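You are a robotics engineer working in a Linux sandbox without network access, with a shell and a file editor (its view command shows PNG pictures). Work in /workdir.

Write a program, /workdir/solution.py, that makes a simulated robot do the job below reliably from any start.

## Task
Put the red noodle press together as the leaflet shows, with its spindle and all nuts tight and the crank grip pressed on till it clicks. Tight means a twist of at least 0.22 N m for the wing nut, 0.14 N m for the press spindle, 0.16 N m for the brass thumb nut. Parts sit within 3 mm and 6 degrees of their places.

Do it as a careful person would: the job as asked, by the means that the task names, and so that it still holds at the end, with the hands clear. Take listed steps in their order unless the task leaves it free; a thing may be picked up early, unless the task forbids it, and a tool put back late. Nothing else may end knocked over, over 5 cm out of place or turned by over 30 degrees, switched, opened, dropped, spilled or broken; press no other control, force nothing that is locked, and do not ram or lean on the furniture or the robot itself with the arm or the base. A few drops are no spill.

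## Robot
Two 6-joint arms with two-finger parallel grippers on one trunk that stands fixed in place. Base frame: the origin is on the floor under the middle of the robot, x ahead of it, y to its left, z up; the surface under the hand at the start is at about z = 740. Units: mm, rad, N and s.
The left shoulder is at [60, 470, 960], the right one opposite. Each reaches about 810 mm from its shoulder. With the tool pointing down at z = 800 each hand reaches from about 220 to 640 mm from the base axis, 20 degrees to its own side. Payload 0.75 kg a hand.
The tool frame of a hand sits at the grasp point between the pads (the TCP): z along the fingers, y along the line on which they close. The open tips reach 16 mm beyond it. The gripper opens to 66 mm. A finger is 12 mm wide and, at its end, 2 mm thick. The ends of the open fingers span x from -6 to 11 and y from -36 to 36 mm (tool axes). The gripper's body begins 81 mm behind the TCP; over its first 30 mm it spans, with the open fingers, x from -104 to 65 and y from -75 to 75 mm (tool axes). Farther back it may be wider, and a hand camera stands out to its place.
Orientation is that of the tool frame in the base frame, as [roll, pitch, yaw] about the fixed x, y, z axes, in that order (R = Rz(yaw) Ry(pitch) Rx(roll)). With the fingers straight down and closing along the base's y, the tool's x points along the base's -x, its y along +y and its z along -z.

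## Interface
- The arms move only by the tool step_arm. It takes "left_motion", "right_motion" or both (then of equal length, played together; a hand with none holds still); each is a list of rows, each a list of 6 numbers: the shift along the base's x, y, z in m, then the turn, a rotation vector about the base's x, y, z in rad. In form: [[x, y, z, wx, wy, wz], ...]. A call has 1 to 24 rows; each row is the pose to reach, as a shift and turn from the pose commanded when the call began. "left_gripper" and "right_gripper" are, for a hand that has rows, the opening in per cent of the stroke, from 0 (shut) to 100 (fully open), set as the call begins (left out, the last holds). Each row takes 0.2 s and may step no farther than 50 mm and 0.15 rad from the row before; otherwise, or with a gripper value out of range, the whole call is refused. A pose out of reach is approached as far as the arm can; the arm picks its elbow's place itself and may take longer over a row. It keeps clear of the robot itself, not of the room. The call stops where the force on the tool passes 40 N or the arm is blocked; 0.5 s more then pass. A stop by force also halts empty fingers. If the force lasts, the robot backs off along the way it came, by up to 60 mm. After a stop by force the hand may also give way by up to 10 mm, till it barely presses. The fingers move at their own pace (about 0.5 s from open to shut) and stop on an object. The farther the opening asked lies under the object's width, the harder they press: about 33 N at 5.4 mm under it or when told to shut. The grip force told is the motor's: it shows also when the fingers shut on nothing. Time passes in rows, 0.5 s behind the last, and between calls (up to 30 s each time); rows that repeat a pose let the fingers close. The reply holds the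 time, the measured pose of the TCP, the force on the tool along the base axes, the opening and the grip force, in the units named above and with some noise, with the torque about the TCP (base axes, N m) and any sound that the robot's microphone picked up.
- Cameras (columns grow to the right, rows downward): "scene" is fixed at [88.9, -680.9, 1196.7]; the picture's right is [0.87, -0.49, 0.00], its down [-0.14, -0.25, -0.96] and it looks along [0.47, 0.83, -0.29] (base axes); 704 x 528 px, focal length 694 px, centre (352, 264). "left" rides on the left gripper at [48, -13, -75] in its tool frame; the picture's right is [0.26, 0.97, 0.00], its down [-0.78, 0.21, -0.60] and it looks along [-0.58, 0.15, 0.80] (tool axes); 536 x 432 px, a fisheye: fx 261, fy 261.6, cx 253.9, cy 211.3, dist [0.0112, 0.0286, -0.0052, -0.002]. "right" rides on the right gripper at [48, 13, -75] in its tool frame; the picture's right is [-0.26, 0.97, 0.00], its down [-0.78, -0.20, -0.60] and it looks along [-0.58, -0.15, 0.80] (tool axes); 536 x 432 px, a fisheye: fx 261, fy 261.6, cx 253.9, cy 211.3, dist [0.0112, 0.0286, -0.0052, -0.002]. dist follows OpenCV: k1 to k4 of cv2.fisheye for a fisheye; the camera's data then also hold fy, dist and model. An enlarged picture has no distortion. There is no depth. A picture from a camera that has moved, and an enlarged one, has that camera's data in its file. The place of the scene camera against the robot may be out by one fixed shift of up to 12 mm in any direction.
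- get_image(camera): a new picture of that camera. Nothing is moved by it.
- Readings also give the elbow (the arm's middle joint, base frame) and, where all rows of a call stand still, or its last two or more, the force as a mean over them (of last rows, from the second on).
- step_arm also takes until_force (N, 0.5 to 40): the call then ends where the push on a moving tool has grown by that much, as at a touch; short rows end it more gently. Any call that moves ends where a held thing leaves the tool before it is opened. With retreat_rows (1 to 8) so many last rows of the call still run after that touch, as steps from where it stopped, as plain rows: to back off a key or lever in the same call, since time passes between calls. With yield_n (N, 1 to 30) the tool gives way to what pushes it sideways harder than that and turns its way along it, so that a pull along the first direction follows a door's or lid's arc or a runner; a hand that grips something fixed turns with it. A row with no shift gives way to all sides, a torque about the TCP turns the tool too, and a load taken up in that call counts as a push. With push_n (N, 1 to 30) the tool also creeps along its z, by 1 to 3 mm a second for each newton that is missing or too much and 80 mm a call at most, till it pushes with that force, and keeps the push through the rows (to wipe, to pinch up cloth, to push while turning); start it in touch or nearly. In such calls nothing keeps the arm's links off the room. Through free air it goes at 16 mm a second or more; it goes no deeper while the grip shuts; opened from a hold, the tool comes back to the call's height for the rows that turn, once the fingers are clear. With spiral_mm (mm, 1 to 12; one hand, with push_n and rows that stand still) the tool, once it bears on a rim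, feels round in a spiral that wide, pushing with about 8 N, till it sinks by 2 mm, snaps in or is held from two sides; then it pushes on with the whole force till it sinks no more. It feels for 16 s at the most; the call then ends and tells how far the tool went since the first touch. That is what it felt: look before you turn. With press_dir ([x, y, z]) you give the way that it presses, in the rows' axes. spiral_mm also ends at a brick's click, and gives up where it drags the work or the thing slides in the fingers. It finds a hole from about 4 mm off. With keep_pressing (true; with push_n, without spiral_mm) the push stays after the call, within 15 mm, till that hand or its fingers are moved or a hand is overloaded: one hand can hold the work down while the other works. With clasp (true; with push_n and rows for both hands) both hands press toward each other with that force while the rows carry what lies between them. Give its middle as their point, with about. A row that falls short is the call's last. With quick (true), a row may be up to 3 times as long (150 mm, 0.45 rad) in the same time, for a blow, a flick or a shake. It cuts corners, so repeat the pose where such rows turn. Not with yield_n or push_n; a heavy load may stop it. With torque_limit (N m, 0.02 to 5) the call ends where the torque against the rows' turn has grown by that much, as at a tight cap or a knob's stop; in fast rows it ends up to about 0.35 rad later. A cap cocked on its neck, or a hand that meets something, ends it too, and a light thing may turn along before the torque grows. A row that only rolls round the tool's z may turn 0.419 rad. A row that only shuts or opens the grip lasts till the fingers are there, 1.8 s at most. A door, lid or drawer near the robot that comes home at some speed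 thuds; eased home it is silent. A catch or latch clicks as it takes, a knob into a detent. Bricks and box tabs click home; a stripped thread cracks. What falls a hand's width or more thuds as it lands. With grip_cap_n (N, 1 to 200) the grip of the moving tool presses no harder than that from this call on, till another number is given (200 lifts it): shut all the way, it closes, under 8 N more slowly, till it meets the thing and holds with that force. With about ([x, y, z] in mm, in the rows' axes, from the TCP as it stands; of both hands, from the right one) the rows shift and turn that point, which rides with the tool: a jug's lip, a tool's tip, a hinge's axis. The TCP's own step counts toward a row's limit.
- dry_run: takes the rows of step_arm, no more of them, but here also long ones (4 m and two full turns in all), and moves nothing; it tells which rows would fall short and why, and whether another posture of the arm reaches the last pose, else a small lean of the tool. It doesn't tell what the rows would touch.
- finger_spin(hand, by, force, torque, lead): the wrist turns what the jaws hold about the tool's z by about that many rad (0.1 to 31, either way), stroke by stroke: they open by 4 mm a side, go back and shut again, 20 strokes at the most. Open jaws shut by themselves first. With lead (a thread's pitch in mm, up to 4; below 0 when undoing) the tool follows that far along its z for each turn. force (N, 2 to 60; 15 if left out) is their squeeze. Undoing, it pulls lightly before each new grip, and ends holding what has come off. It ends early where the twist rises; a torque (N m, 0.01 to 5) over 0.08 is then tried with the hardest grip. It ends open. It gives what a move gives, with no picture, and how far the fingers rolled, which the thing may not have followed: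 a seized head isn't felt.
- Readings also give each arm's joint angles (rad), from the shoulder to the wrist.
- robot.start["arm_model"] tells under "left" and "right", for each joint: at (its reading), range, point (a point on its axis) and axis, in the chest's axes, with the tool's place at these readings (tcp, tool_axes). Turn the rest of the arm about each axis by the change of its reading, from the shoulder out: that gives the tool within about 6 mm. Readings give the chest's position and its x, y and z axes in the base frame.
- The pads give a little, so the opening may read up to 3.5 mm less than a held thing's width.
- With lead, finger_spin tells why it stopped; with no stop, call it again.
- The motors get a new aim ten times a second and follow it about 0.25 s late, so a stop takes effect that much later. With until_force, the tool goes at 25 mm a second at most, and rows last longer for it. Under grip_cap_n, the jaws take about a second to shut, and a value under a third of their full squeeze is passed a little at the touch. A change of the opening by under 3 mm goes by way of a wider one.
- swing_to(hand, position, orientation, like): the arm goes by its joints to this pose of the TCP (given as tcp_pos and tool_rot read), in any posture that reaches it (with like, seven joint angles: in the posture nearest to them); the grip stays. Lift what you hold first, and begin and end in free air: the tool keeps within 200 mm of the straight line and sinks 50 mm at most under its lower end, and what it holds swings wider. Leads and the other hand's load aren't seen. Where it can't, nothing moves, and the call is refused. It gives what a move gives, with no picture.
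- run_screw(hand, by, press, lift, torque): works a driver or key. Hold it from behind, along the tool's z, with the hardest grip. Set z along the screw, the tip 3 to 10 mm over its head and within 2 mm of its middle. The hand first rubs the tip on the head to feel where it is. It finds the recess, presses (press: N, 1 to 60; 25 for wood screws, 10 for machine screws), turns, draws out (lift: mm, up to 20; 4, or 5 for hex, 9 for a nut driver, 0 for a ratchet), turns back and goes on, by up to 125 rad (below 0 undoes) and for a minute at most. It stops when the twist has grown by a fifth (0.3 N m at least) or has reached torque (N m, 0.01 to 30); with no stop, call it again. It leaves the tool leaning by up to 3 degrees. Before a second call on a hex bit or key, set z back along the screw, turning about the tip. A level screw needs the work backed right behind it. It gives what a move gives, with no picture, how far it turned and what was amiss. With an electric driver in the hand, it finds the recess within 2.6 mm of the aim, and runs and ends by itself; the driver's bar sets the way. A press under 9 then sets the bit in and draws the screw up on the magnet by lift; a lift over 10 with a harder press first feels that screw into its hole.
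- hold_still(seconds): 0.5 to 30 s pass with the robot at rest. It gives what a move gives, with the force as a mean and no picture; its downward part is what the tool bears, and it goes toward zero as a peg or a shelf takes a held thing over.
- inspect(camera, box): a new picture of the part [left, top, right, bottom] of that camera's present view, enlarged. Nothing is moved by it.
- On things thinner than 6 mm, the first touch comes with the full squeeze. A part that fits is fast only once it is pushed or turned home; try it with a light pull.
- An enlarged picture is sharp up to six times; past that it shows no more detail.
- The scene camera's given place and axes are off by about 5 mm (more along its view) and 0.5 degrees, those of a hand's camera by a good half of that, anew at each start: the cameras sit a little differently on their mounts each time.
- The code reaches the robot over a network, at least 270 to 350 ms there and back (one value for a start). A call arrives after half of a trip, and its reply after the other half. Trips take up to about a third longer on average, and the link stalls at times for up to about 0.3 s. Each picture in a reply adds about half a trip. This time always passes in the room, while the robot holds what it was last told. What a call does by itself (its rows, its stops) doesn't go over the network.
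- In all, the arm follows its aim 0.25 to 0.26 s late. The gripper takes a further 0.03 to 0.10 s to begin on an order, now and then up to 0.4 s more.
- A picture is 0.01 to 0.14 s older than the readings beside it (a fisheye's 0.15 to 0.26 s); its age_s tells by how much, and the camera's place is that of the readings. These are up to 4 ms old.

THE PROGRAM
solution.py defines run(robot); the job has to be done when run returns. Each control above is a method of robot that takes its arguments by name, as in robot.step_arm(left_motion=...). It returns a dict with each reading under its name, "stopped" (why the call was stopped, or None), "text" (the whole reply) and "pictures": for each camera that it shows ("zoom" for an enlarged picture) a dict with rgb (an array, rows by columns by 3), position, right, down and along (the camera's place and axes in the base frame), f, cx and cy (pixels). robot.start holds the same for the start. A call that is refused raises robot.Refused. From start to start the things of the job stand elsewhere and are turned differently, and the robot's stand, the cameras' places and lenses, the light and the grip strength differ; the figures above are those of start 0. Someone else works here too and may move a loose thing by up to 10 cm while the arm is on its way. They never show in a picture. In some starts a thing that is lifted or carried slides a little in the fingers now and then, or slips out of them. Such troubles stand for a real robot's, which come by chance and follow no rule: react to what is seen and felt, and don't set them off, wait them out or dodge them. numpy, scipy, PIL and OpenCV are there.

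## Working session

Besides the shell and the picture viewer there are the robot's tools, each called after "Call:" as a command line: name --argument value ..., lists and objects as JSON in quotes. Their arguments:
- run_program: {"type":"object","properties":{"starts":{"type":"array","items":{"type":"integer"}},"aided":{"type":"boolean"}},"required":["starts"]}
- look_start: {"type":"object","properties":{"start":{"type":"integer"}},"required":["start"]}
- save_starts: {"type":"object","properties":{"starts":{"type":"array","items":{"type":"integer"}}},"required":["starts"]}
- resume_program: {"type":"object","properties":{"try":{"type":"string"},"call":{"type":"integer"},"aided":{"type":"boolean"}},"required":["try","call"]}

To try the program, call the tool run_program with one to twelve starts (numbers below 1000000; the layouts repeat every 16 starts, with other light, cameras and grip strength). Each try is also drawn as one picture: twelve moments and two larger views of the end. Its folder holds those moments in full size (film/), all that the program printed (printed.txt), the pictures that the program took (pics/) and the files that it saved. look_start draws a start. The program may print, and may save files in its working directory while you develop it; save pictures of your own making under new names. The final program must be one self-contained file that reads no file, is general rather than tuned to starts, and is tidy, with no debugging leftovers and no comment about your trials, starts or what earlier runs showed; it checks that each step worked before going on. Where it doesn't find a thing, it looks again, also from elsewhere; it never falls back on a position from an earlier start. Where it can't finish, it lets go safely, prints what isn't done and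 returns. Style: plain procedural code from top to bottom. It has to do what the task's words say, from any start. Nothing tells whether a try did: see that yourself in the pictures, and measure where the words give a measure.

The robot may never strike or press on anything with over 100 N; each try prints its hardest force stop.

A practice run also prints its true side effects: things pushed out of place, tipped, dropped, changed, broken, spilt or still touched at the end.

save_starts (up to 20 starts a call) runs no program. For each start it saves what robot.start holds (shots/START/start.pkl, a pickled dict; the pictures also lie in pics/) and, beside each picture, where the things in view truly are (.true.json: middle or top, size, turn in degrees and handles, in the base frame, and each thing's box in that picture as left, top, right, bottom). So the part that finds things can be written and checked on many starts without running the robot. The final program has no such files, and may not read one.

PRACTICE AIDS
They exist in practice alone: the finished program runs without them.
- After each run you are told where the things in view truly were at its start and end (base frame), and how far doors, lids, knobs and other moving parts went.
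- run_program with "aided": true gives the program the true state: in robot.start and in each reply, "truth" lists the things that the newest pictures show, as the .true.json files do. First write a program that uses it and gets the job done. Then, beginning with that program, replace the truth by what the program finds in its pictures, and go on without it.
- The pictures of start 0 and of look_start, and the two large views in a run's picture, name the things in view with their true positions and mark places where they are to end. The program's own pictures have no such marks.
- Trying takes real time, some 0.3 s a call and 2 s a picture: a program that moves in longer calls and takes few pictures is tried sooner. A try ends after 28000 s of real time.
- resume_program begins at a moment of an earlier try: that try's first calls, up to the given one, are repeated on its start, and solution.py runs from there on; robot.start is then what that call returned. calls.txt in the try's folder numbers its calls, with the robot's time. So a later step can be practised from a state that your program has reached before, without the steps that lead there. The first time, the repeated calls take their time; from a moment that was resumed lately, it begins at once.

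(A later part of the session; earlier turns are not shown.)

```bash
cd /workdir && cat src/j_handle.py src/k_screw.py
```

```text
# ---------------------------------------------------------------- taking parts and putting them in place

def freedom_of(kind, pose, shift, lean, spin):
    """Rows of freedom for a part: shifts along the base axes, leans and, unless it is round, its spin."""
    rows = np.zeros((6, 6))
    rows[:3, :3], rows[3:, 3:] = np.diag(np.ones(3) * shift), (pose[:3, :3] * (lean, lean, spin * (kind in PERIODS))).T
    return rows[rows.any(1)]


def sight_part(job, arm, name):
    """Find a part on the table from close by; False if it isn't where it was."""
    kind, pose = kind_of(name), job["things"][name]
    view = photograph(job, arm, rim_of(kind, pose), 28)
    screens = view["fingers"] + [body for body in bodies_of(job, [name]) if length((body[1] - pose)[:3, 3]) < 150]
    pivot = carry(pose, GRIPS[kind][0])
    freedom = freedom_of(kind, pose, (3, 3, 1.2), 0.03 if kind == "spindle" or lean_of(pose) > 0.03 else 0.003, 0.1)
    motion, share, _ = locate(view, [(SHAPES[kind], pose)], pivot, freedom, screens, 4)
    if share > 0.42:
        job["things"][name] = motion @ pose
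    return share > 0.42


def set_grip(job, arm, opening):
    go(job, arm, [], opening, wait=1)


def holding(arm):
    return -5 < arm["opening"] - arm["pinch"][1] < 3


def levelled(pose, point):
    """The pose set upright about the given point of its own."""
    turn = turning(2, yaw_of(pose))
    return shifted(turn, carry(pose, point) - carry(turn, point))


def take(job, name, move):
    """Pick the part up with the grip of this move."""
    kind, arm, (spot, _, opening, _) = kind_of(name), move["arm"], move["pinch"]

    def grip_on(pose):
        return (levelled(pose, spot) if standing(pose) else pose) @ move["grip"]

    travel(job, arm, drawn_back(grip_on(job["things"][name])), opening)
    if not sight_part(job, arm, name):
        raise Setback("the %s was no longer where it had been" % kind)
    goal, arm["pinch"] = grip_on(job["things"][name]), move["pinch"]
    glide(job, arm, drawn_back(goal, 0.3), 8.0)
    glide(job, arm, drawn_back(goal, 0.12), 4.0)
    settle(job, arm, goal, 0.9)
    held = inverse(tool_now(arm)) @ job["things"][name]
    set_grip(job, arm, 0)
    if not holding(arm):
        raise Setback("the fingers closed to %.0f mm on the %s" % (arm["opening"], kind))
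    held[1, 3] -= carry(held, spot)[1]
    del job["things"][name]
    arm["load"] = (name, held)
    glide(job, arm, shifted(goal, lift_for(name) * UP), 8.0)


def sight_load(job, arm, view):
    """Find how the held part sits in the fingers."""
    name, held = arm["load"]
    kind, tool = kind_of(name), tool_now(arm)
    pose, pivot = tool @ held, carry(tool, TIP - 4 * UP)
    results = []
    for doubt in (1, 4):
        rows = np.diag([0.8 * doubt, 0.5, 0.8 * doubt, 0.012, 0.025 * doubt, 0.012])
        freedom = np.c_[rows[:, :3] @ tool[:3, :3].T, rows[:, 3:] @ tool[:3, :3].T]
        if kind in ("wing nut", "spindle", "wheel", "thumb nut"):
            freedom = np.r_[freedom, [np.r_[0, 0, 0, 0.05 * pose[:3, 2]]]]
        results.append(locate(view, [(SHAPES[kind], pose)], pivot, freedom, view["fingers"] + press_bodies(job)))
        if results[0][1] > 0.55:
            break
    motion, share, _ = max(results, key=lambda result: result[1])
    if share < 0.33:
        raise Setback("the %s isn't seen in the fingers" % kind)
    arm["load"] = (name, inverse(tool) @ motion @ pose)


def sight_press(job, view, pivot, screens):
    """The small motion that takes the press from where it is thought to be to where this view shows it."""
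    motion, share, _ = locate(view, press_bodies(job), pivot, np.diag([2.0] * 3 + [0.005] * 3), view["fingers"] + screens)
    return motion if share > 0.4 else np.eye(4)


def aim_load(job, arm, seat):
    """Look at the held part and the press together; returns the tool's pose that puts the part in its seat."""
    name = arm["load"][0]
    kind, mouth = kind_of(name), seat[:3, 3] + SEATS[name][2] * UP
    points = np.r_[rim_of(kind, tool_now(arm) @ arm["load"][1]), ball_points(mouth, 42)]
    view = photograph(job, arm, points, 5)
    sight_load(job, arm, view)
    screens, mate = [(SHAPES[kind], tool_now(arm) @ arm["load"][1])], SEATS[name][0]
    motion = sight_press(job, view, mouth, screens)
    if mate != "stand":
        screens += view["fingers"] + [(body, motion @ pose) for body, pose in press_bodies(job, mate)]
        finer, share, _ = locate(view, [(SHAPES[mate], motion @ job["things"][mate])], mouth,
                                 freedom_of(mate, seat, (0.8, 0.8, 0.3), 0, 0.03), screens)
        motion = finer @ motion if share > 0.45 else motion
    return motion @ seat @ inverse(arm["load"][1])


def height_above(arm, goal):
    origin = arm["load"][1][:3, 3]
    return (carry(tool_now(arm), origin) - carry(goal, origin))[2]


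def lower(job, arm, goal, start, end):
    """Lower the held part from one height above its seat to another; returns by how much it stays behind."""
    top = shifted(goal, start * UP)
    go(job, arm, straight(arm, top, shifted(goal, end * UP), 3.0), since=joints_for(arm, top))
    return height_above(arm, goal) - end


def feel_round(job, arm, goal, height, radius):
    """Circle with a light push, so that the part drops in where it fits; returns by how much it stays behind."""
    angles = np.linspace(0, 4 * np.pi, 22)
    circling = radius * np.sin(np.linspace(0, np.pi, 22))[:, None] ** 0.5 * np.c_[np.cos(angles), np.sin(angles), 0 * angles]
    path = joints_for(arm, shifted(goal, np.nan_to_num(circling) + height * UP))
    go(job, arm, path, since=path[0])
    return height_above(arm, goal) - height


def insert(job, arm, goal, depth):
    """Let the held part down by the depth, to where it should come to rest; False if it sticks on the way."""
    glide(job, arm, shifted(goal, (depth + 7) * UP), 4.0)
    settle(job, arm, shifted(goal, (depth + 3) * UP), 0.6, arm["load"][1][:3, 3])
    heights = np.r_[depth + 3, np.arange(depth - 9, 0, -14), -4]
    for start, stop in zip(heights, heights[1:]):
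        behind, allowed = lower(job, arm, goal, start, stop), 6.3 if stop > 0 else 7.3
        for radius in (1.5, 3.0):
            if behind > allowed:
                behind = feel_round(job, arm, goal, stop, radius)
        if behind > allowed:
            return False
    return True


def press_on(job, arm, goal):
    """Bear down on the held crank grip, a little harder each time, till it clicks; then ease off and open."""
    joints, force = joints_for(arm, shifted(goal, -4 * UP)), 0
    while not clicked(job) and force < 10:
        force += 2
        go(job, arm, [joints] * 2, since=joints, push=(force - 1, force))
    go(job, arm, [joints_now(arm)] * 2, GRIPS["crank grip"][1] + 9, since=joints_now(arm), push=(force / 2, 0))


def clicked(job):
    return max(job["heard"].rfind("snap"), job["heard"].rfind("click")) > job["heard"].rfind("pop")


def let_go(job, arm):
    """Open the fingers and draw the hand back."""
    name, held = arm["load"]
    job["things"][name], arm["load"] = tool_now(arm) @ held, None
    set_grip(job, arm, arm["pinch"][1] + 9)
    glide(job, arm, drawn_back(tool_now(arm)), 8.0)


def put_down(job, arm, pose):
    """Set the held part down on the table."""
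    name = arm["load"][0]
    travel(job, arm, shifted(pose @ inverse(arm["load"][1]), lift_for(name) * UP))
    sight_load(job, arm, photograph(job, arm, rim_of(kind_of(name), tool_now(arm) @ arm["load"][1])))
    goal = pose @ inverse(arm["load"][1])
    settle(job, arm, shifted(goal, 5 * UP), 1.0, arm["load"][1][:3, 3])
    lower(job, arm, goal, 5, -1.5)
    let_go(job, arm)
    job["things"][name] = upright(*job["things"][name][:2, 3], pose[2, 3], yaw_of(job["things"][name]))


def sight_seated(job, arm, name):
    """Find a part that was left on the press; False if it isn't seen there."""
    kind, before = kind_of(name), job["things"][name]
    view = photograph(job, arm, np.r_[rim_of(kind, before), ball_points(before[:3, 3], 55)], 5)
    motion, pose = sight_press(job, view, before[:3, 3], [(SHAPES[kind], before)]), before
    screens = view["fingers"] + [(body, motion @ place) for body, place in press_bodies(job)]
    if kind in THREADS:
        pose = best_yaw([view], SHAPES[kind], motion @ pose, PERIODS[kind], screens)
    change, share, _ = locate(view, [(SHAPES[kind], pose)], pose[:3, 3], freedom_of(kind, pose, (1, 1, 2), 0.02, 0.05), screens)
    job["things"][name] = inverse(motion) @ change @ pose if share > 0.4 else before
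    return share > 0.4


def seated(job, name):
    """Whether the part, as last seen, sits well within the tolerance of its seat."""
    gap = inverse(seat_of(job, name)) @ job["things"][name]
    return (length(gap[:2, 3]) < 2.6 and abs(gap[2, 3]) < 2.4 and lean_of(gap) < 4.5 * DEG
            and (name != "sieve" or abs(yaw_of(gap)) < 4 * DEG) and (name != "crank grip" or clicked(job)))


def slide_in(job, arm, seat):
    """Bring the held sieve in under the platform and slide it home between the rails."""
    ahead, loose = seat[:3, 0], bodies_of(job, ["stand"])
    starts = [far for far in (80, 60, 40) if distance_to(loose, rim_of("sieve", seat) - far * ahead + 26 * UP).min() > 5]
    travel(job, arm, shifted(seat @ inverse(arm["load"][1]), 26 * UP - max(starts, default=20) * ahead))
    goal = aim_load(job, arm, seat)
    slide = max([far for far in (40, 25, 12) if distance_to(loose, rim_of("sieve", seat) - far * ahead).min() > 5], default=0)
    settle(job, arm, shifted(goal, 11 * UP - slide * ahead), 0.7, arm["load"][1][:3, 3])
    glide(job, arm, shifted(goal, 2.5 * UP - slide * ahead), 4.0)
    settle(job, arm, shifted(goal, 2 * UP), 0.9, arm["load"][1][:3, 3], 3)
    lower(job, arm, goal, 2, -1)


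def fit_part(job, arm, seat):
    """Bring the held part over its seat and let it down as far as it goes freely; returns the tool's pose there."""
    name = arm["load"][0]
    rest = THREADS[kind_of(name)][1] if kind_of(name) in THREADS else CATCH * (name == "crank grip")
    depth = SEATS[name][2] - rest
    travel(job, arm, shifted(seat @ inverse(arm["load"][1]), (rest + depth + 14) * UP))
    for _ in range(3):
        goal = shifted(aim_load(job, arm, seat), rest * UP)
        if insert(job, arm, goal, depth):
            return goal
        glide(job, arm, shifted(goal, (depth + 8) * UP), 5.0)
    raise Setback("the %s doesn't go into its seat" % kind_of(name))


# ---------------------------------------------------------------- screwing
# The arms can't bring a hand straight above the press, so a slanting hand swings round the screw's axis.

SWING_STEP = 5 * DEG


def turning_grip(kind, axis, azimuth, tilt):
    """The tool's pose for a stroke; the fingers reach a little farther than for carrying."""
    ahead = np.stack(np.broadcast_arrays(np.cos(azimuth), np.sin(azimuth), 0), -1)
    return shifted(grip_pose(GRIPS[kind][0], azimuth, tilt), axis + (6 if kind == "wing nut" else 2) * ahead)


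def stroke_opening(kind):
    return 50 if kind == "wing nut" else GRIPS[kind][1] + 12


def stroke_ranges(job, name):
    """For each hand that reaches the part, its longest clockwise stroke: (tilt, first azimuth, span)."""
    kind, ranges = kind_of(name), {}
    azimuths = np.arange(0, 2 * np.pi, SWING_STEP)
    ends = [turning_grip(kind, axis, azimuths[:, None], TILTS)
            for axis in (seat_of(job, name)[:3, 3], job["things"][name][:3, 3] + 5 * UP)]
    ends.append(drawn_back(ends[1]))
    for hand, arm in job["arms"].items():
        stretched = joints_for(arm, np.stack(ends))[..., 2].min(0) < 0.82
        costs = way_costs(job, arm, ends, stroke_opening(kind), bodies_of(job, [name]), np.where(stretched, np.inf, 0))
        room = stroke_room(costs, 28)
        side, tilt = np.unravel_index((room - 6 * (TILTS - GRIPS[kind][3]) ** 2).argmax(), room.shape)
        if room[side, tilt] > 2:
            ranges[hand] = (TILTS[tilt], azimuths[side], room[side, tilt] * SWING_STEP)
    if not ranges:
        raise Setback("no hand can turn the %s" % kind)
    return ranges


def choose_stroke(ranges, wings, snug, busy):
    """The (hand, azimuth, span) that turns the part farthest; pads on the wings' tips hold only a free nut."""
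    strokes = []
    for hand, (_, first, span) in ranges.items():
        for delay in np.arange(0, span - 0.1, SWING_STEP):
            lag = 0 if wings is None else (wings - first + delay + 20 * DEG) % np.pi - 20 * DEG
            gain = span - delay - snug * max(22 * DEG - lag, 0)
            penalty = 9 * (lag > 100 * DEG) + snug * 3 * (lag > 65 * DEG or gain < 0.15)
            penalty += (hand != busy) * (0.3 if wings is None else 1.2)
            strokes.append((gain - penalty, hand, first - delay, span - delay))
    return max(strokes)[1:]


def swing(arm, start, axis, angle, sink):
    """The joints on the tool's way clockwise round an upright axis, sinking as it goes."""
    shares = np.linspace(0, 1, int(abs(angle) / 0.13) + 2)
    return joints_for(arm, np.array([about(axis, -sink * share * UP, -angle * share * UP) @ start for share in shares]))


def turn(job, arm, kind, start, axis, angle, opening=None):
    """Turn what the fingers hold, or will hold when shut; returns the tool's new goal."""
    path = swing(arm, start, axis, angle, THREADS[kind][0] * angle / (2 * np.pi))
    go(job, arm, path[1:], opening, wait=int(opening is not None), since=path[0])
    return tool_at(arm, path[-1])


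def reach_round(job, arm, kind, goal, axis):
    """Take the open hand round the part to where the next stroke begins."""
    angle = wrap(yaw_of(goal @ inverse(tool_now(arm))) - 0.3) + 0.3
    path = swing(arm, goal, axis, angle, 0)[::-1]
    raised = joints_for(arm, shifted(tool_at(arm, path), 4 * UP))
    go(job, arm, np.r_[raised[:-1], path[-1:]], stroke_opening(kind), wait=1)


def change_hands(job, before, arm, kind, goal):
    """Take the hand that was at the part away, and bring this one to the goal."""
    set_grip(job, before, stroke_opening(kind))
    glide(job, before, drawn_back(tool_now(before)), 8.0)
    travel(job, arm, drawn_back(goal), stroke_opening(kind))
    glide(job, arm, drawn_back(goal, 0.25), 8.0)


def sight_on_thread(job, arm, name, pose):
    """The pose of a part on its thread as this hand's camera shows it."""
    kind = kind_of(name)
    marks = rim_of(kind, pose)
    view = photograph(job, arm, marks[marks[:, 2] > carry(pose, GRIPS[kind][0])[2] - 25], 20)
    screens, pivot = view["fingers"] + press_bodies(job), carry(pose, GRIPS[kind][0])
    likeliest = best_yaw([view], SHAPES[kind], pose, PERIODS[kind], screens)
    results = []
    for trial in likeliest @ turning(2, np.arange(0, PERIODS[kind] - 0.1, np.pi / 6)):
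        motion, share, _ = locate(view, [(SHAPES[kind], trial)], pivot, freedom_of(kind, trial, 1.2, 0.003, 0.12), screens)
        results.append((share, motion @ trial))
        if share > 0.53:
            break
    share, pose = max(results, key=lambda result: result[0])
    if share < 0.35:
        raise Setback("the %s isn't seen on its thread" % kind)
    return levelled(pose, GRIPS[kind][0])


def twist_home(job, arm, kind, goal, axis, span):
    """Turn a wing nut in small steps while the pads hold it; True once the twist is well over what is asked."""
    count, widest = int(span / (10 * DEG)) + 1, 0
    for step in range(count):
        goal = turn(job, arm, kind, goal, axis, span / count, None if step else 0)
        widest = max(widest, arm["opening"])
        if arm["moment"][2] > 0.52:
            return True
        if arm["opening"] < widest - 1.2 and widest > 30 and arm["moment"][2] > 0.2:
            break
    return False


def screw_down(job, arm, name):
    """Turn a part that sits on its thread, stroke by stroke, till it is tight."""
    kind, pose, ranges = kind_of(name), job["things"][name], stroke_ranges(job, name)
    winged, (pitch, _) = kind == "wing nut", THREADS[kind]
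    hand, twists, stance = choose_stroke(ranges, None, False, arm["hand"])[0], [], None
    for _ in range(70):
        if hand != stance:
            goal = turning_grip(kind, pose[:3, 3], ranges[hand][1], ranges[hand][0])
            change_hands(job, arm, job["arms"][hand], kind, goal)
            arm, stance = job["arms"][hand], hand
        else:
            reach_round(job, arm, kind, turning_grip(kind, pose[:3, 3], ranges[hand][1], ranges[hand][0]), pose[:3, 3])
        pose = job["things"][name] = sight_on_thread(job, arm, name, pose)
        left = (pose - seat_of(job, name))[2, 3]
        hand, azimuth, span = choose_stroke(ranges, yaw_of(pose) if winged else None, winged and left < 2.2, hand)
        if hand != stance:
            continue
        goal = turning_grip(kind, pose[:3, 3], azimuth, ranges[hand][0])
        if azimuth != ranges[hand][1]:
            reach_round(job, arm, kind, goal, pose[:3, 3])
        if length((tool_now(arm) - goal)[:3, 3]) > 2:
            settle(job, arm, goal, 1.6)
        if winged and left < 2.2:
            if twist_home(job, arm, kind, goal, pose[:3, 3], span):
                break
        else:
            turn(job, arm, kind, goal, pose[:3, 3], span, 0)
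            twists.append(arm["moment"][2])
            idle = np.median(twists[:-3]) if len(twists) > 7 else 0.08
            if not winged and left < 3.5 and len(twists) > 2 and min(twists[-3:]) > min(idle, 0.15) + 0.13:
                break
        pose = shifted(pose, -min(pitch * span / (2 * np.pi), max(left, 0)) * UP)
    else:
        raise Setback("the %s doesn't get tight" % kind)
    set_grip(job, arm, stroke_opening(kind))
    glide(job, arm, drawn_back(tool_now(arm)), 8.0)


def start_thread(job, arm, goal):
    """Give the held part its first turn under a light push, and leave it on its thread."""
    name, held = arm["load"]
    kind, axis, start = kind_of(name), (goal @ held)[:3, 3], shifted(goal, -4 * UP)
    path = swing(arm, start, axis, 2.0, 0)
    free = in_range(path) & (path[:, 2] > 0.8) & (clearance(job, arm, path, GRIPS[kind][1], bodies_of(job)) > 1)
    span = 2.0 * (np.cumprod(free[1:]).sum()) / (len(path) - 1)
    if span:
        turn(job, arm, kind, start, axis, span)
    job["things"][name], arm["load"] = upright(*axis, yaw_of(tool_now(arm) @ held)), None
```

```bash
cd /workdir && cat src/m_job.py devsrc/harness.py devsrc/full.py dry.py dev.py
```

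```text
# ---------------------------------------------------------------- the job

def carrier(job):
    return next((arm for arm in job["arms"].values() if arm["load"]), None)


def near_seat(job, name):
    gap = (job["things"].get(name, np.eye(4)) - seat_of(job, name))[:3, 3]
    return length(gap[:2]) < 12 and -5 < gap[2] < SEATS[name][2] + 25


def bring(job, name):
    """Take the part up, by way of a handier place if need be; returns the arm and the pose to give it."""
    for _ in range(4):
        if not carrier(job):
            if name not in job["things"]:
                raise Setback("the %s isn't found" % kind_of(name))
            job["move"] = plan_move(job, name)
            if np.isinf(job["move"]["cost"]):
                raise Setback("no grip can bring the %s to its seat" % kind_of(name))
            take(job, name, job["move"])
        if job["move"]["final"]:
            return carrier(job), job["move"]["pose"]
        put_down(job, carrier(job), job["move"]["pose"])
    raise Setback("the %s can't be brought into a good grip" % kind_of(name))


def add_part(job, name):
    """Do what is left to do for this part, and check that it sits as it should."""
    kind = kind_of(name)
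    if not (near_seat(job, name) and (kind in THREADS or seated(job, name))):
        arm, seat = bring(job, name)
        job["heard"] = ""
        goal = slide_in(job, arm, seat) if name == "sieve" else fit_part(job, arm, seat)
        if name == "crank grip":
            press_on(job, arm, goal)
        if kind in THREADS:
            start_thread(job, arm, goal)
        else:
            let_go(job, arm)
    if kind in THREADS:
        screw_down(job, job["last arm"], name)
    if not sight_seated(job, job["last arm"], name):
        raise Setback("the %s isn't seen in its seat" % kind)
    if not seated(job, name):
        raise Setback("the %s isn't home" % kind)


def back_off(job, arm):
    """Draw the hand away from whatever it is close to, as far as the arm reaches."""
    if clearance(job, arm, joints_now(arm), arm["opening"], bodies_of(job), arm["load"]) < 10:
        tool = tool_now(arm)
        path = straight(arm, tool, shifted(tool, 20 * UP) if arm["load"] else drawn_back(tool), 8.0)
        if in_range(path[0]):
            drive(job, arm, path[np.cumprod(in_range(path)) > 0])


def look_at_seat(job, name):
    """Look from two sides whether the part is on the press."""
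    spot = job["things"][name][:3, 3]
    for arm in (job["last arm"], other_arm(job, job["last arm"])):
        pose = viewpoint(job, arm, spot, 170, 0.5)
        if pose is not None:
            travel(job, arm, pose, STROKE)
            if sight_seated(job, arm, name):
                return True
    return False


def recover(job, name, repeated):
    """After a setback, free the hands and make sure where the part is."""
    kind, arm = kind_of(name), carrier(job)
    if arm and holding(arm):
        back_off(job, arm)
        if repeated:
            job["move"].update(pose=spare_place(job, arm), final=False)
        return
    if arm:
        job["things"][name], arm["load"] = tool_now(arm) @ arm["load"][1], None
    for arm in job["arms"].values():
        if arm["opening"] < min(GRIPS[kind][1] + 7, 60):
            drive(job, arm, [], min(stroke_opening(kind), STROKE), wait=1)
        back_off(job, arm)
    if not (near_seat(job, name) and look_at_seat(job, name)):
        find_again(job, name)


def assemble(job):
    survey(job)
    for name in PARTS:
        for attempt in range(9):
            try:
                if attempt:
                    recover(job, name, attempt % 3 == 2)
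                add_part(job, name)
                break
            except Setback as setback:
                print("%s: %s" % (name, setback))
        else:
            return
        job["fitted"].append(name)


def clear_hands(job):
    """Set down whatever is still held and take both hands away."""
    for arm in sorted(job["arms"].values(), key=lambda arm: arm is not carrier(job)):
        for _ in range(3):
            try:
                if arm["load"] and holding(arm):
                    put_down(job, arm, spare_place(job, arm))
                drive(job, arm, [], max(arm["opening"], 45), wait=1)
                back_off(job, arm)
                park(job, arm)
                break
            except Setback as setback:
                print(setback)


def run(robot):
    job = start_job(robot)
    try:
        assemble(job)
    except Setback as setback:
        print(setback)
    clear_hands(job)
    left = [name for name in PARTS if name not in job["fitted"]]
    print("Not done: " + ", ".join(left) if left else "The noodle press is put together.")


# ================================================================ DEV HARNESS
import pickle, time, traceback, os
np.set_printoptions(suppress=True, linewidth=220, precision=2)
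DEV = {"calls": 0, "views": [], "clock": 0, "shots": 0, "truth": None, "readings": [], "overlay": True}
def log(*a):
    with open("log.txt", "a") as f: print("%4d %6.1f" % (DEV["calls"], DEV["clock"]), *a, file=f)
class Tap:
    def __init__(self, robot): self.robot, self.start, self.Refused = robot, robot.start, robot.Refused
    def __getattr__(self, name):
        def call(**k):
            DEV["calls"] += 1
            r = getattr(self.robot, name)(**k)
            DEV["clock"] = r.get("clock", DEV["clock"])
            if r.get("truth"): DEV["truth"] = r["truth"]
            if name not in ("inspect", "get_image", "dry_run"):
                DEV["readings"].append((DEV["calls"], name, k, {a: b for a, b in r.items() if a not in ("pictures", "truth")}))
                if r.get("stopped"): log("STOPPED", r["stopped"])
                for key in r:
                    if "sound" in key or "hear" in key: log("SOUND", key, r[key])
            return r
        return call
def overlay(view, bodies, others=(), label="", before=None):
    im = np.ascontiguousarray((255 * (view["rgb"][:, :, ::-1] / 255.) ** 0.8).astype(np.uint8))
    s = 1.5
    im = cv2.resize(im, None, fx=s, fy=s, interpolation=cv2.INTER_CUBIC)
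    for bs, col, n in ((before, (0, 0, 255), 150), (bodies, (0, 255, 0), 350)):
        if bs:
            P, T = visible_edges(view, bs, others, count=n)
            for u in (project(view, P) + 0.5) * s - 0.5: cv2.circle(im, tuple(int(round(a * 4)) for a in u), 3, col, -1, cv2.LINE_AA, 2)
    cv2.putText(im, "%d %s" % (view.get("call", 0), label), (5, 22), 0, 0.7, (255, 255, 0), 2)
    os.makedirs("fits", exist_ok=True)
    DEV["shots"] += 1
    cv2.imwrite("fits/%04d_%03d.jpg" % (view.get("call", 0), DEV["shots"] % 1000), im, [1, 85])
_prepare = prepare
def prepare(picture):
    view = _prepare(picture); view["call"] = DEV["calls"]; DEV["views"].append(view)
    for old in DEV["views"][:-1]:
        pass
    return view
def slim(view): return {k: v for k, v in view.items() if k not in ("rgb", "tone") and not isinstance(k, tuple)}
_locate = locate
def locate(view, bodies, pivot, freedom, others=(), *a, **k):
    result = _locate(view, bodies, pivot, freedom, others, *a, **k)
    if DEV["overlay"]:
        m = result[0]
        overlay(view, [(b, m @ p) for b, p in bodies], others, "%.2f %s %s" % (result[1], (carry(m, pivot) - pivot).round(1), (rotation_vector(m) * 1000).round()), bodies)
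    return result
def dump(job, name):
    DEV["views"][:] = [slim(v) for v in DEV["views"]]
    state = {k: v for k, v in job.items() if k not in ("robot", "views")}
    pickle.dump({"job": state, "calls": DEV["calls"]}, open("job_%s.pkl" % name, "wb"))
    pickle.dump({"views": DEV["views"], "readings": DEV["readings"]}, open("trace.pkl", "wb"))
    log("== saved", name, "at call", DEV["calls"])
def restore(robot, path):
    saved = pickle.load(open(path, "rb"))
    job = saved["job"]; job["robot"] = robot; DEV["calls"] = saved["calls"]
    return job
def guarded(main):
    def run(robot):
        DEV["truth"] = robot.start.get("truth")
        try: main(Tap(robot))
        except Exception:
            log(traceback.format_exc()); print(traceback.format_exc()[-150:])
        pickle.dump({"views": [slim(v) for v in DEV["views"]], "readings": DEV["readings"]}, open("trace.pkl", "wb"))
    return run

def spy(name, show):
    inner = globals()[name]
    def outer(*a, **k):
        result = inner(*a, **k)
        try: log(" ", name, show(result, *a, **k))
        except Exception as e: log("spy error", name, repr(e))
        return result
    globals()[name] = outer
def r1(x): return np.round(np.asarray(x, float), 1).tolist()
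def pose6(p): return "%s %s" % (r1(p[:3, 3]), r1(rotation_vector(p) / DEG))
spy("settle", lambda r, job, arm, pose, within, *a: "miss %.2f/%.1f F%s" % (r, within, r1(arm["force"])))
spy("lower", lambda r, job, arm, goal, a, b: "%.1f>%.1f behind %.1f side %s F%s" % (a, b, r, r1((tool_now(arm) @ arm["load"][1] - goal @ arm["load"][1])[:2, 3]), r1(arm["force"])))
spy("feel_round", lambda r, job, arm, goal, a, b: "r%.1f behind %.1f side %s F%s" % (b, r, r1((tool_now(arm) @ arm["load"][1] - goal @ arm["load"][1])[:2, 3]), r1(arm["force"])))
spy("set_grip", lambda r, job, arm, o: "%s -> %s" % (o, arm["opening"]))
spy("sight_seated", lambda r, job, arm, name: "%s %s %s lean %.1f yaw %.1f %s" % (name, r, r1((job["things"][name] - seat_of(job, name))[:3, 3]), lean_of(job["things"][name]) / DEG, yaw_of(inverse(seat_of(job, name)) @ job["things"][name]) / DEG, truth_now(job, kind_of(name))))
spy("plan_move", lambda r, job, name: "%s cost %.1f" % (name, r["cost"]) + (" %s z%s to %s %s" % (r["arm"]["hand"], r1((job["things"][name] @ r["grip"])[:3, 2]), pose6(r["pose"]), r["final"]) if "arm" in r else ""))
_locate2 = locate
def locate(view, bodies, pivot, *a, **k):
    import sys
    r = _locate2(view, bodies, pivot, *a, **k)
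    log("    fit in", sys._getframe(1).f_code.co_name, "%.2f" % r[1], r1(carry(r[0], pivot) - pivot), r1(rotation_vector(r[0]) / DEG), "sd", r1(np.sqrt(np.diag(r[2]))[:3]))
    return r
def show_truth(word):
    for t in DEV["truth"] or []:
        if word in t["name"]: log("    TRUTH", t["name"], t["centre"], t["yaw"], t["tilt"], t["foot_top_z"])
def truth_now(job, word):
    if DEV["truth"] is None: return ""
    job["robot"].get_image(camera="scene")
    return [(t["foot_top_z"][0], t["yaw"], t["tilt"]) for t in DEV["truth"] if word in t["name"] and t["centre"][2] > 850]
spy("turn", lambda r, job, arm, kind, start, axis, angle, *a: "%.0f F%s Mz%.2f w%.1f dz%.1f %s" % (angle / DEG, r1(arm["force"]), arm["moment"][2], arm["opening"], (tool_now(arm) - r)[2, 3], truth_now(job, kind) if DEV.get("turns") and angle > 0.2 else ""))
spy("sight_on_thread", lambda r, job, arm, name, pose: "%s yaw %.0f" % (r1((r - seat_of(job, name))[:3, 3]), yaw_of(r) / DEG))
spy("stroke_ranges", lambda r, *a: {k: r1(np.array(v) / DEG) for k, v in r.items()})
_print = print
def print(*a, **k):
    if k: return _print(*a, **k)
    log("PRINT", *a)
    if "one" in str(a[0])[:8] or "The noodle" in str(a[0]): _print(str(a[0])[:40])
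_add_part, _survey = add_part, survey
def add_part(job, name):
    _add_part(job, name)
    job["fitted"].append(name); dump(job, name.replace(" ", "")); job["fitted"].pop()
def survey(job):
    _survey(job)
    log({k: r1(np.r_[p[:2, 3], yaw_of(p) / DEG]) for k, p in job["things"].items()})
    dump(job, "survey")
_run = run
def main(robot):
    t = time.process_time(); _run(robot); log("END cpu", time.process_time() - t)
run = guarded(main)
exec(open('/workdir/dev.py').read())
NOTE=[]
def drive(job, arm, path, opening=None, wait=0, since=None, push=0.0, **o):
    path, job["last arm"] = np.reshape(path, (-1, 6)), arm
    if len(path):
        if not in_range(path).all(): NOTE.append('RANGE(%s)'%sys._getframe(2).f_code.co_name)
        arm["read"] = path[-1] - arm["offsets"]
    if opening is not None: arm["opening"] = opening or DRY["width"]
    return {"stopped": None}
DRY={"width":0}
def photograph(*a,**k): return {}
def sight_part(job, arm, name): return True
def holding(*a): return True
def sight_load(*a): pass
def aim_load(job, arm, seat): return seat @ inverse(arm["load"][1])
def lower(job, arm, goal, start, end): drive(job, arm, joints_for(arm, shifted(goal, max(end,0) * UP))); return 0
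def press_on(job, arm, goal): job["heard"]="snap"
def sight_seated(job, arm, name):
    p=seat_of(job,name); job["things"][name]=upright(*p[:3,3],yaw_of(job["things"][name]) if name!="spindle" else rng.uniform(0,6)); return True
def screw_down(job, arm, name):
    kind=kind_of(name); R=stroke_ranges(job,name); NOTE.append('/'.join('%s%.0f'%(h[0],r[2]/DEG) for h,r in R.items()))
    for h,r in R.items():
        DRY["width"]=GRIPS[kind][1]; change_hands(job,arm,job["arms"][h],kind,turning_grip(kind,job["things"][name][:3,3],r[1],r[0])); arm=job["arms"][h]
    glide(job, arm, drawn_back(tool_now(arm)), 8.0)
_take=take
def take(job, name, move):
    DRY["width"]=move["pinch"][1]; p=job["things"][name]@move["grip"]; z=p[:3,2]
    NOTE.append('%s%.0f/%.0f%s:%.1f'%(move['arm']['hand'][0],np.arctan2(z[1],z[0])/DEG,np.arccos(-z[2])/DEG,'f'*int(p[2,0]>0.05),move['cost'])); _take(job, name, move)
def dry_job(s,seed=0):
    global rng
    rng=np.random.default_rng(seed*100+s); job=true_job(s); job.update(fitted=[],heard="",chance=np.random.default_rng(0))
    if seed:
        shift=np.r_[rng.normal(0,4,2),0]
        for k in job["things"]: job["things"][k]=shifted(job["things"][k],shift+(k not in("spindle","block"))*np.r_[rng.normal(0,1,2),0])
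    for arm in job["arms"].values():
        arm["offsets"]=rng.normal(0,1,6)*(.02,.02,.02,.05,.03,.03)*(seed>0); arm["read"]=joints_for(arm,rest_pose(arm))-arm["offsets"]; arm["opening"]=66; job["last arm"]=arm
    return job
if __name__=="__main__" and len(sys.argv)>1:
  for arg in sys.argv[1:]:
    s,seed=(list(map(int,arg.split('.')))+[0])[:2]; job=dry_job(s,seed); t=time.time(); txt=''
    for name in PARTS:
        NOTE.clear(); t1=time.time()
        try: add_part(job,name)
        except Setback as e:
            NOTE.append('FAIL '+str(e)[:18]); job['things'][name]=seat_of(job,name)
            for arm in job["arms"].values(): arm["load"]=None; arm["read"]=joints_for(arm,rest_pose(arm))-arm["offsets"]
        job['fitted'].append(name); line=' |'+name[:2]+name[-1]+' '+' '.join(dict.fromkeys(NOTE))
        import os
        if os.environ.get('ALL') or 'FAIL' in line or 'RANGE' in line or time.time()-t1>20: txt+=line+('(%.0fs)'%(time.time()-t1))*(time.time()-t1>20)
    print(arg,'%.0fs'%(time.time()-t),txt,flush=True)
import pickle,glob,json,sys,time
for f in sorted(glob.glob('/workdir/src/[a-y]_*.py')): exec(compile(open(f).read(),f,'exec'))
np.set_printoptions(suppress=True,linewidth=200,precision=2)
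def draw(view,bodies,others=(),im=None,col=(0,255,0),scale=2,gamma=0.8):
    if im is None: im=cv2.resize((255*(view['rgb'][:,:,::-1]/255.)**gamma).astype(np.uint8),None,fx=scale,fy=scale,interpolation=cv2.INTER_CUBIC)
    if bodies:
        P,T=visible_edges(view,bodies,others,count=700)
        for u in (project(view,P)+0.5)*scale-0.5: cv2.circle(im,tuple(int(round(a*4)) for a in u),3,col,-1,cv2.LINE_AA,2)
    return im
def sheet(ims,cols,path='/tmp/a.png',width=1600):
    h=max(i.shape[0] for i in ims); w=max(i.shape[1] for i in ims); W=np.zeros((h*((len(ims)+cols-1)//cols),w*cols,3),np.uint8)
    for k,i in enumerate(ims): W[k//cols*h:k//cols*h+i.shape[0],k%cols*w:k%cols*w+i.shape[1]]=i
    if W.shape[1]>width: W=cv2.resize(W,None,fx=width/W.shape[1],fy=width/W.shape[1],interpolation=cv2.INTER_AREA)
    cv2.imwrite(path,W)
def loadpic(p):
    c=json.load(open(p[:-4]+'.json')); c={k:(np.array(v) if isinstance(v,list) else v) for k,v in c.items()}; c['rgb']=cv2.imread(p)[:,:,::-1].copy(); return prepare(c)
def load_views(run):
    t=pickle.load(open(run+'/trace.pkl','rb')); files=[f for f in sorted(glob.glob(run+'/pics/*.png'),key=lambda f:int(f.split('/')[-1].split('_')[0])) if '/000_' not in f]
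    vs=[v for v in t['views'] if v['call']>0 and not (abs(v['f']-694)<25 and 'hand' not in v and v['cx']==352)]
    assert len(vs)==len(files),(len(vs),len(files))
    out=[]
    for v,f in zip(vs,files):
        v=dict(v); v['rgb']=cv2.imread(f)[:,:,::-1].copy(); v['tone']=cv2.GaussianBlur(v['rgb'].astype(np.float32)+25,(0,0),0.9); v['file']=f; out.append(v)
    return out
def load_job(run,name): return pickle.load(open(run+'/job_%s.pkl'%name,'rb'))['job']
def truth_of(start):
    T={}
    for f in glob.glob('/workdir/shots/%d/pics/*.true.json'%(start%16)):
        for t in json.load(open(f))['things']: T[(t['name'],tuple(t['centre']))]=t
    out={}
    for t in T.values():
        k=[k for k in ('sieve','noodle die','ring','barrel','piston','cross head','wing nut','spindle','wheel','thumb nut','crank grip','tub') if k in t['name']]
        if not k: continue
        k=k[0].replace('noodle ',''); out.setdefault(k,[]).append(t)
    return out
def true_job(start):
    job=load_job('/workdir/runs/008_start17','cal'); tr=truth_of(start); T=job['things']={}
    for arm in job['arms'].values(): arm['offsets']=np.zeros(6)
    sp=tr['spindle'][0]['centre']; T['stand']=upright(sp[0]+60.5,sp[1]+195.2,TABLE); T['block']=upright(sp[0],sp[1],TABLE)
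    for k,l in tr.items():
        for i,t in enumerate(l):
            if k=='tub': continue
            yaw=(t['yaw']+(90 if k in('sieve','cross head') else 0))*DEG
            T[k+(' %d'%(i+1) if k=='wing nut' else '')]=upright(*t['centre'][:2],TABLE+4*(k=='spindle'),yaw)@frame((26.5*(k=='sieve'),0,0))
    for i,(x,y) in enumerate([(x,y) for x in(-180,-85,10) for y in (-304,-392)]): T['tub %d'%i]=T['stand']@frame((x,y,0))
    job['headroom']=40
    return job
def run_views(run):
    "views of a (resumed) run, by call number"
    t=pickle.load(open(run+'/trace.pkl','rb')); out={}
    calls=[l.split() for l in open(run+'/calls.txt')]
    files=[f for f in sorted(glob.glob(run+'/pics/*.png'),key=lambda f:int(f.split('/')[-1].split('_')[0])) if '/000_' not in f and 'scene' not in f]
    vs=[v for v in t['views'] if v['call']>0 and 'hand' in v]
    files=files[len(files)-len(vs):]
    for v,f in zip(vs,files):
        v=dict(v); v['rgb']=cv2.imread(f)[:,:,::-1].copy(); v['tone']=cv2.GaussianBlur(v['rgb'].astype(np.float32)+25,(0,0),0.9); v['file']=f; out[v['call']]=v
    return out
def refine(make,params,items,steps,rounds=2,free=(1,1,1,0.01,0.01,0.05),pivot=(0,0,0)):
    "items: [view,pose,screens]; coordinate search on the shape's numbers"
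    def score(p,keep=False):
        body=make(**p); tot=[]
        for it in items:
            m,s,_=fit(it[0],[(body,it[1])],carry(it[1],pivot),np.diag(free),it[2],(8,4,3)); tot.append(s)
            if keep: it[1]=m@it[1]
        return np.mean(tot) if not keep else np.round(tot,2)
    print('start',score(params,True))
    for r in range(rounds):
        for k,st in steps.items():
            c=[(score({**params,k:params[k]+d*st/(1+r)}),params[k]+d*st/(1+r)) for d in (-2,-1,0,1,2)]
            params[k]=round(max(c)[1],2); score(params,True)
        print(params,score(params,True),flush=True)
    return make(**params)
```

```bash
cd /workdir && cat edit.py plan_view.py && python3 plan_view.py 0 2 3 5 6 7 8 9 10 11 15 14
```

```text
def sub(path, old, new):
    path='/workdir/'+path; s=open(path).read(); assert s.count(old)==1,(path,old,s.count(old)); open(path,'w').write(s.replace(old,new))
def cut(path, a, b, new):
    path='/workdir/'+path; s=open(path).read(); i=s.index(a); j=s.index(b,i+1) if b else len(s); open(path,'w').write(s[:i]+new+s[j:])
exec(open('/workdir/dry.py').read().split('if __name__')[0])
def top(job,marks=()):
    im=np.full((520,430,3),255,np.uint8); f=lambda p:(int((430-p[1]+job['things']['stand'][1,3]-160)*0.8),int((720-p[0])*0.9))
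    for n,p in job['things'].items():
        for q in carry(p,np.concatenate(SHAPES[kind_of(n)]['edges'])[::2,:3]): cv2.circle(im,f(q),0,(0,0,0),-1)
        cv2.putText(im,n[:3],f(p[:3,3]),0,0.4,(0,0,255),1)
    for q in marks: cv2.circle(im,f(q),2,(0,160,0),-1)
    return im
if __name__=="__main__":
    ims=[]
    for s in map(int,sys.argv[1:]):
        im=top(dry_job(s)); cv2.putText(im,str(s),(5,20),0,0.7,(255,0,0),2); ims.append(im[30:,:])
    sheet(ims,4,width=1500)
```

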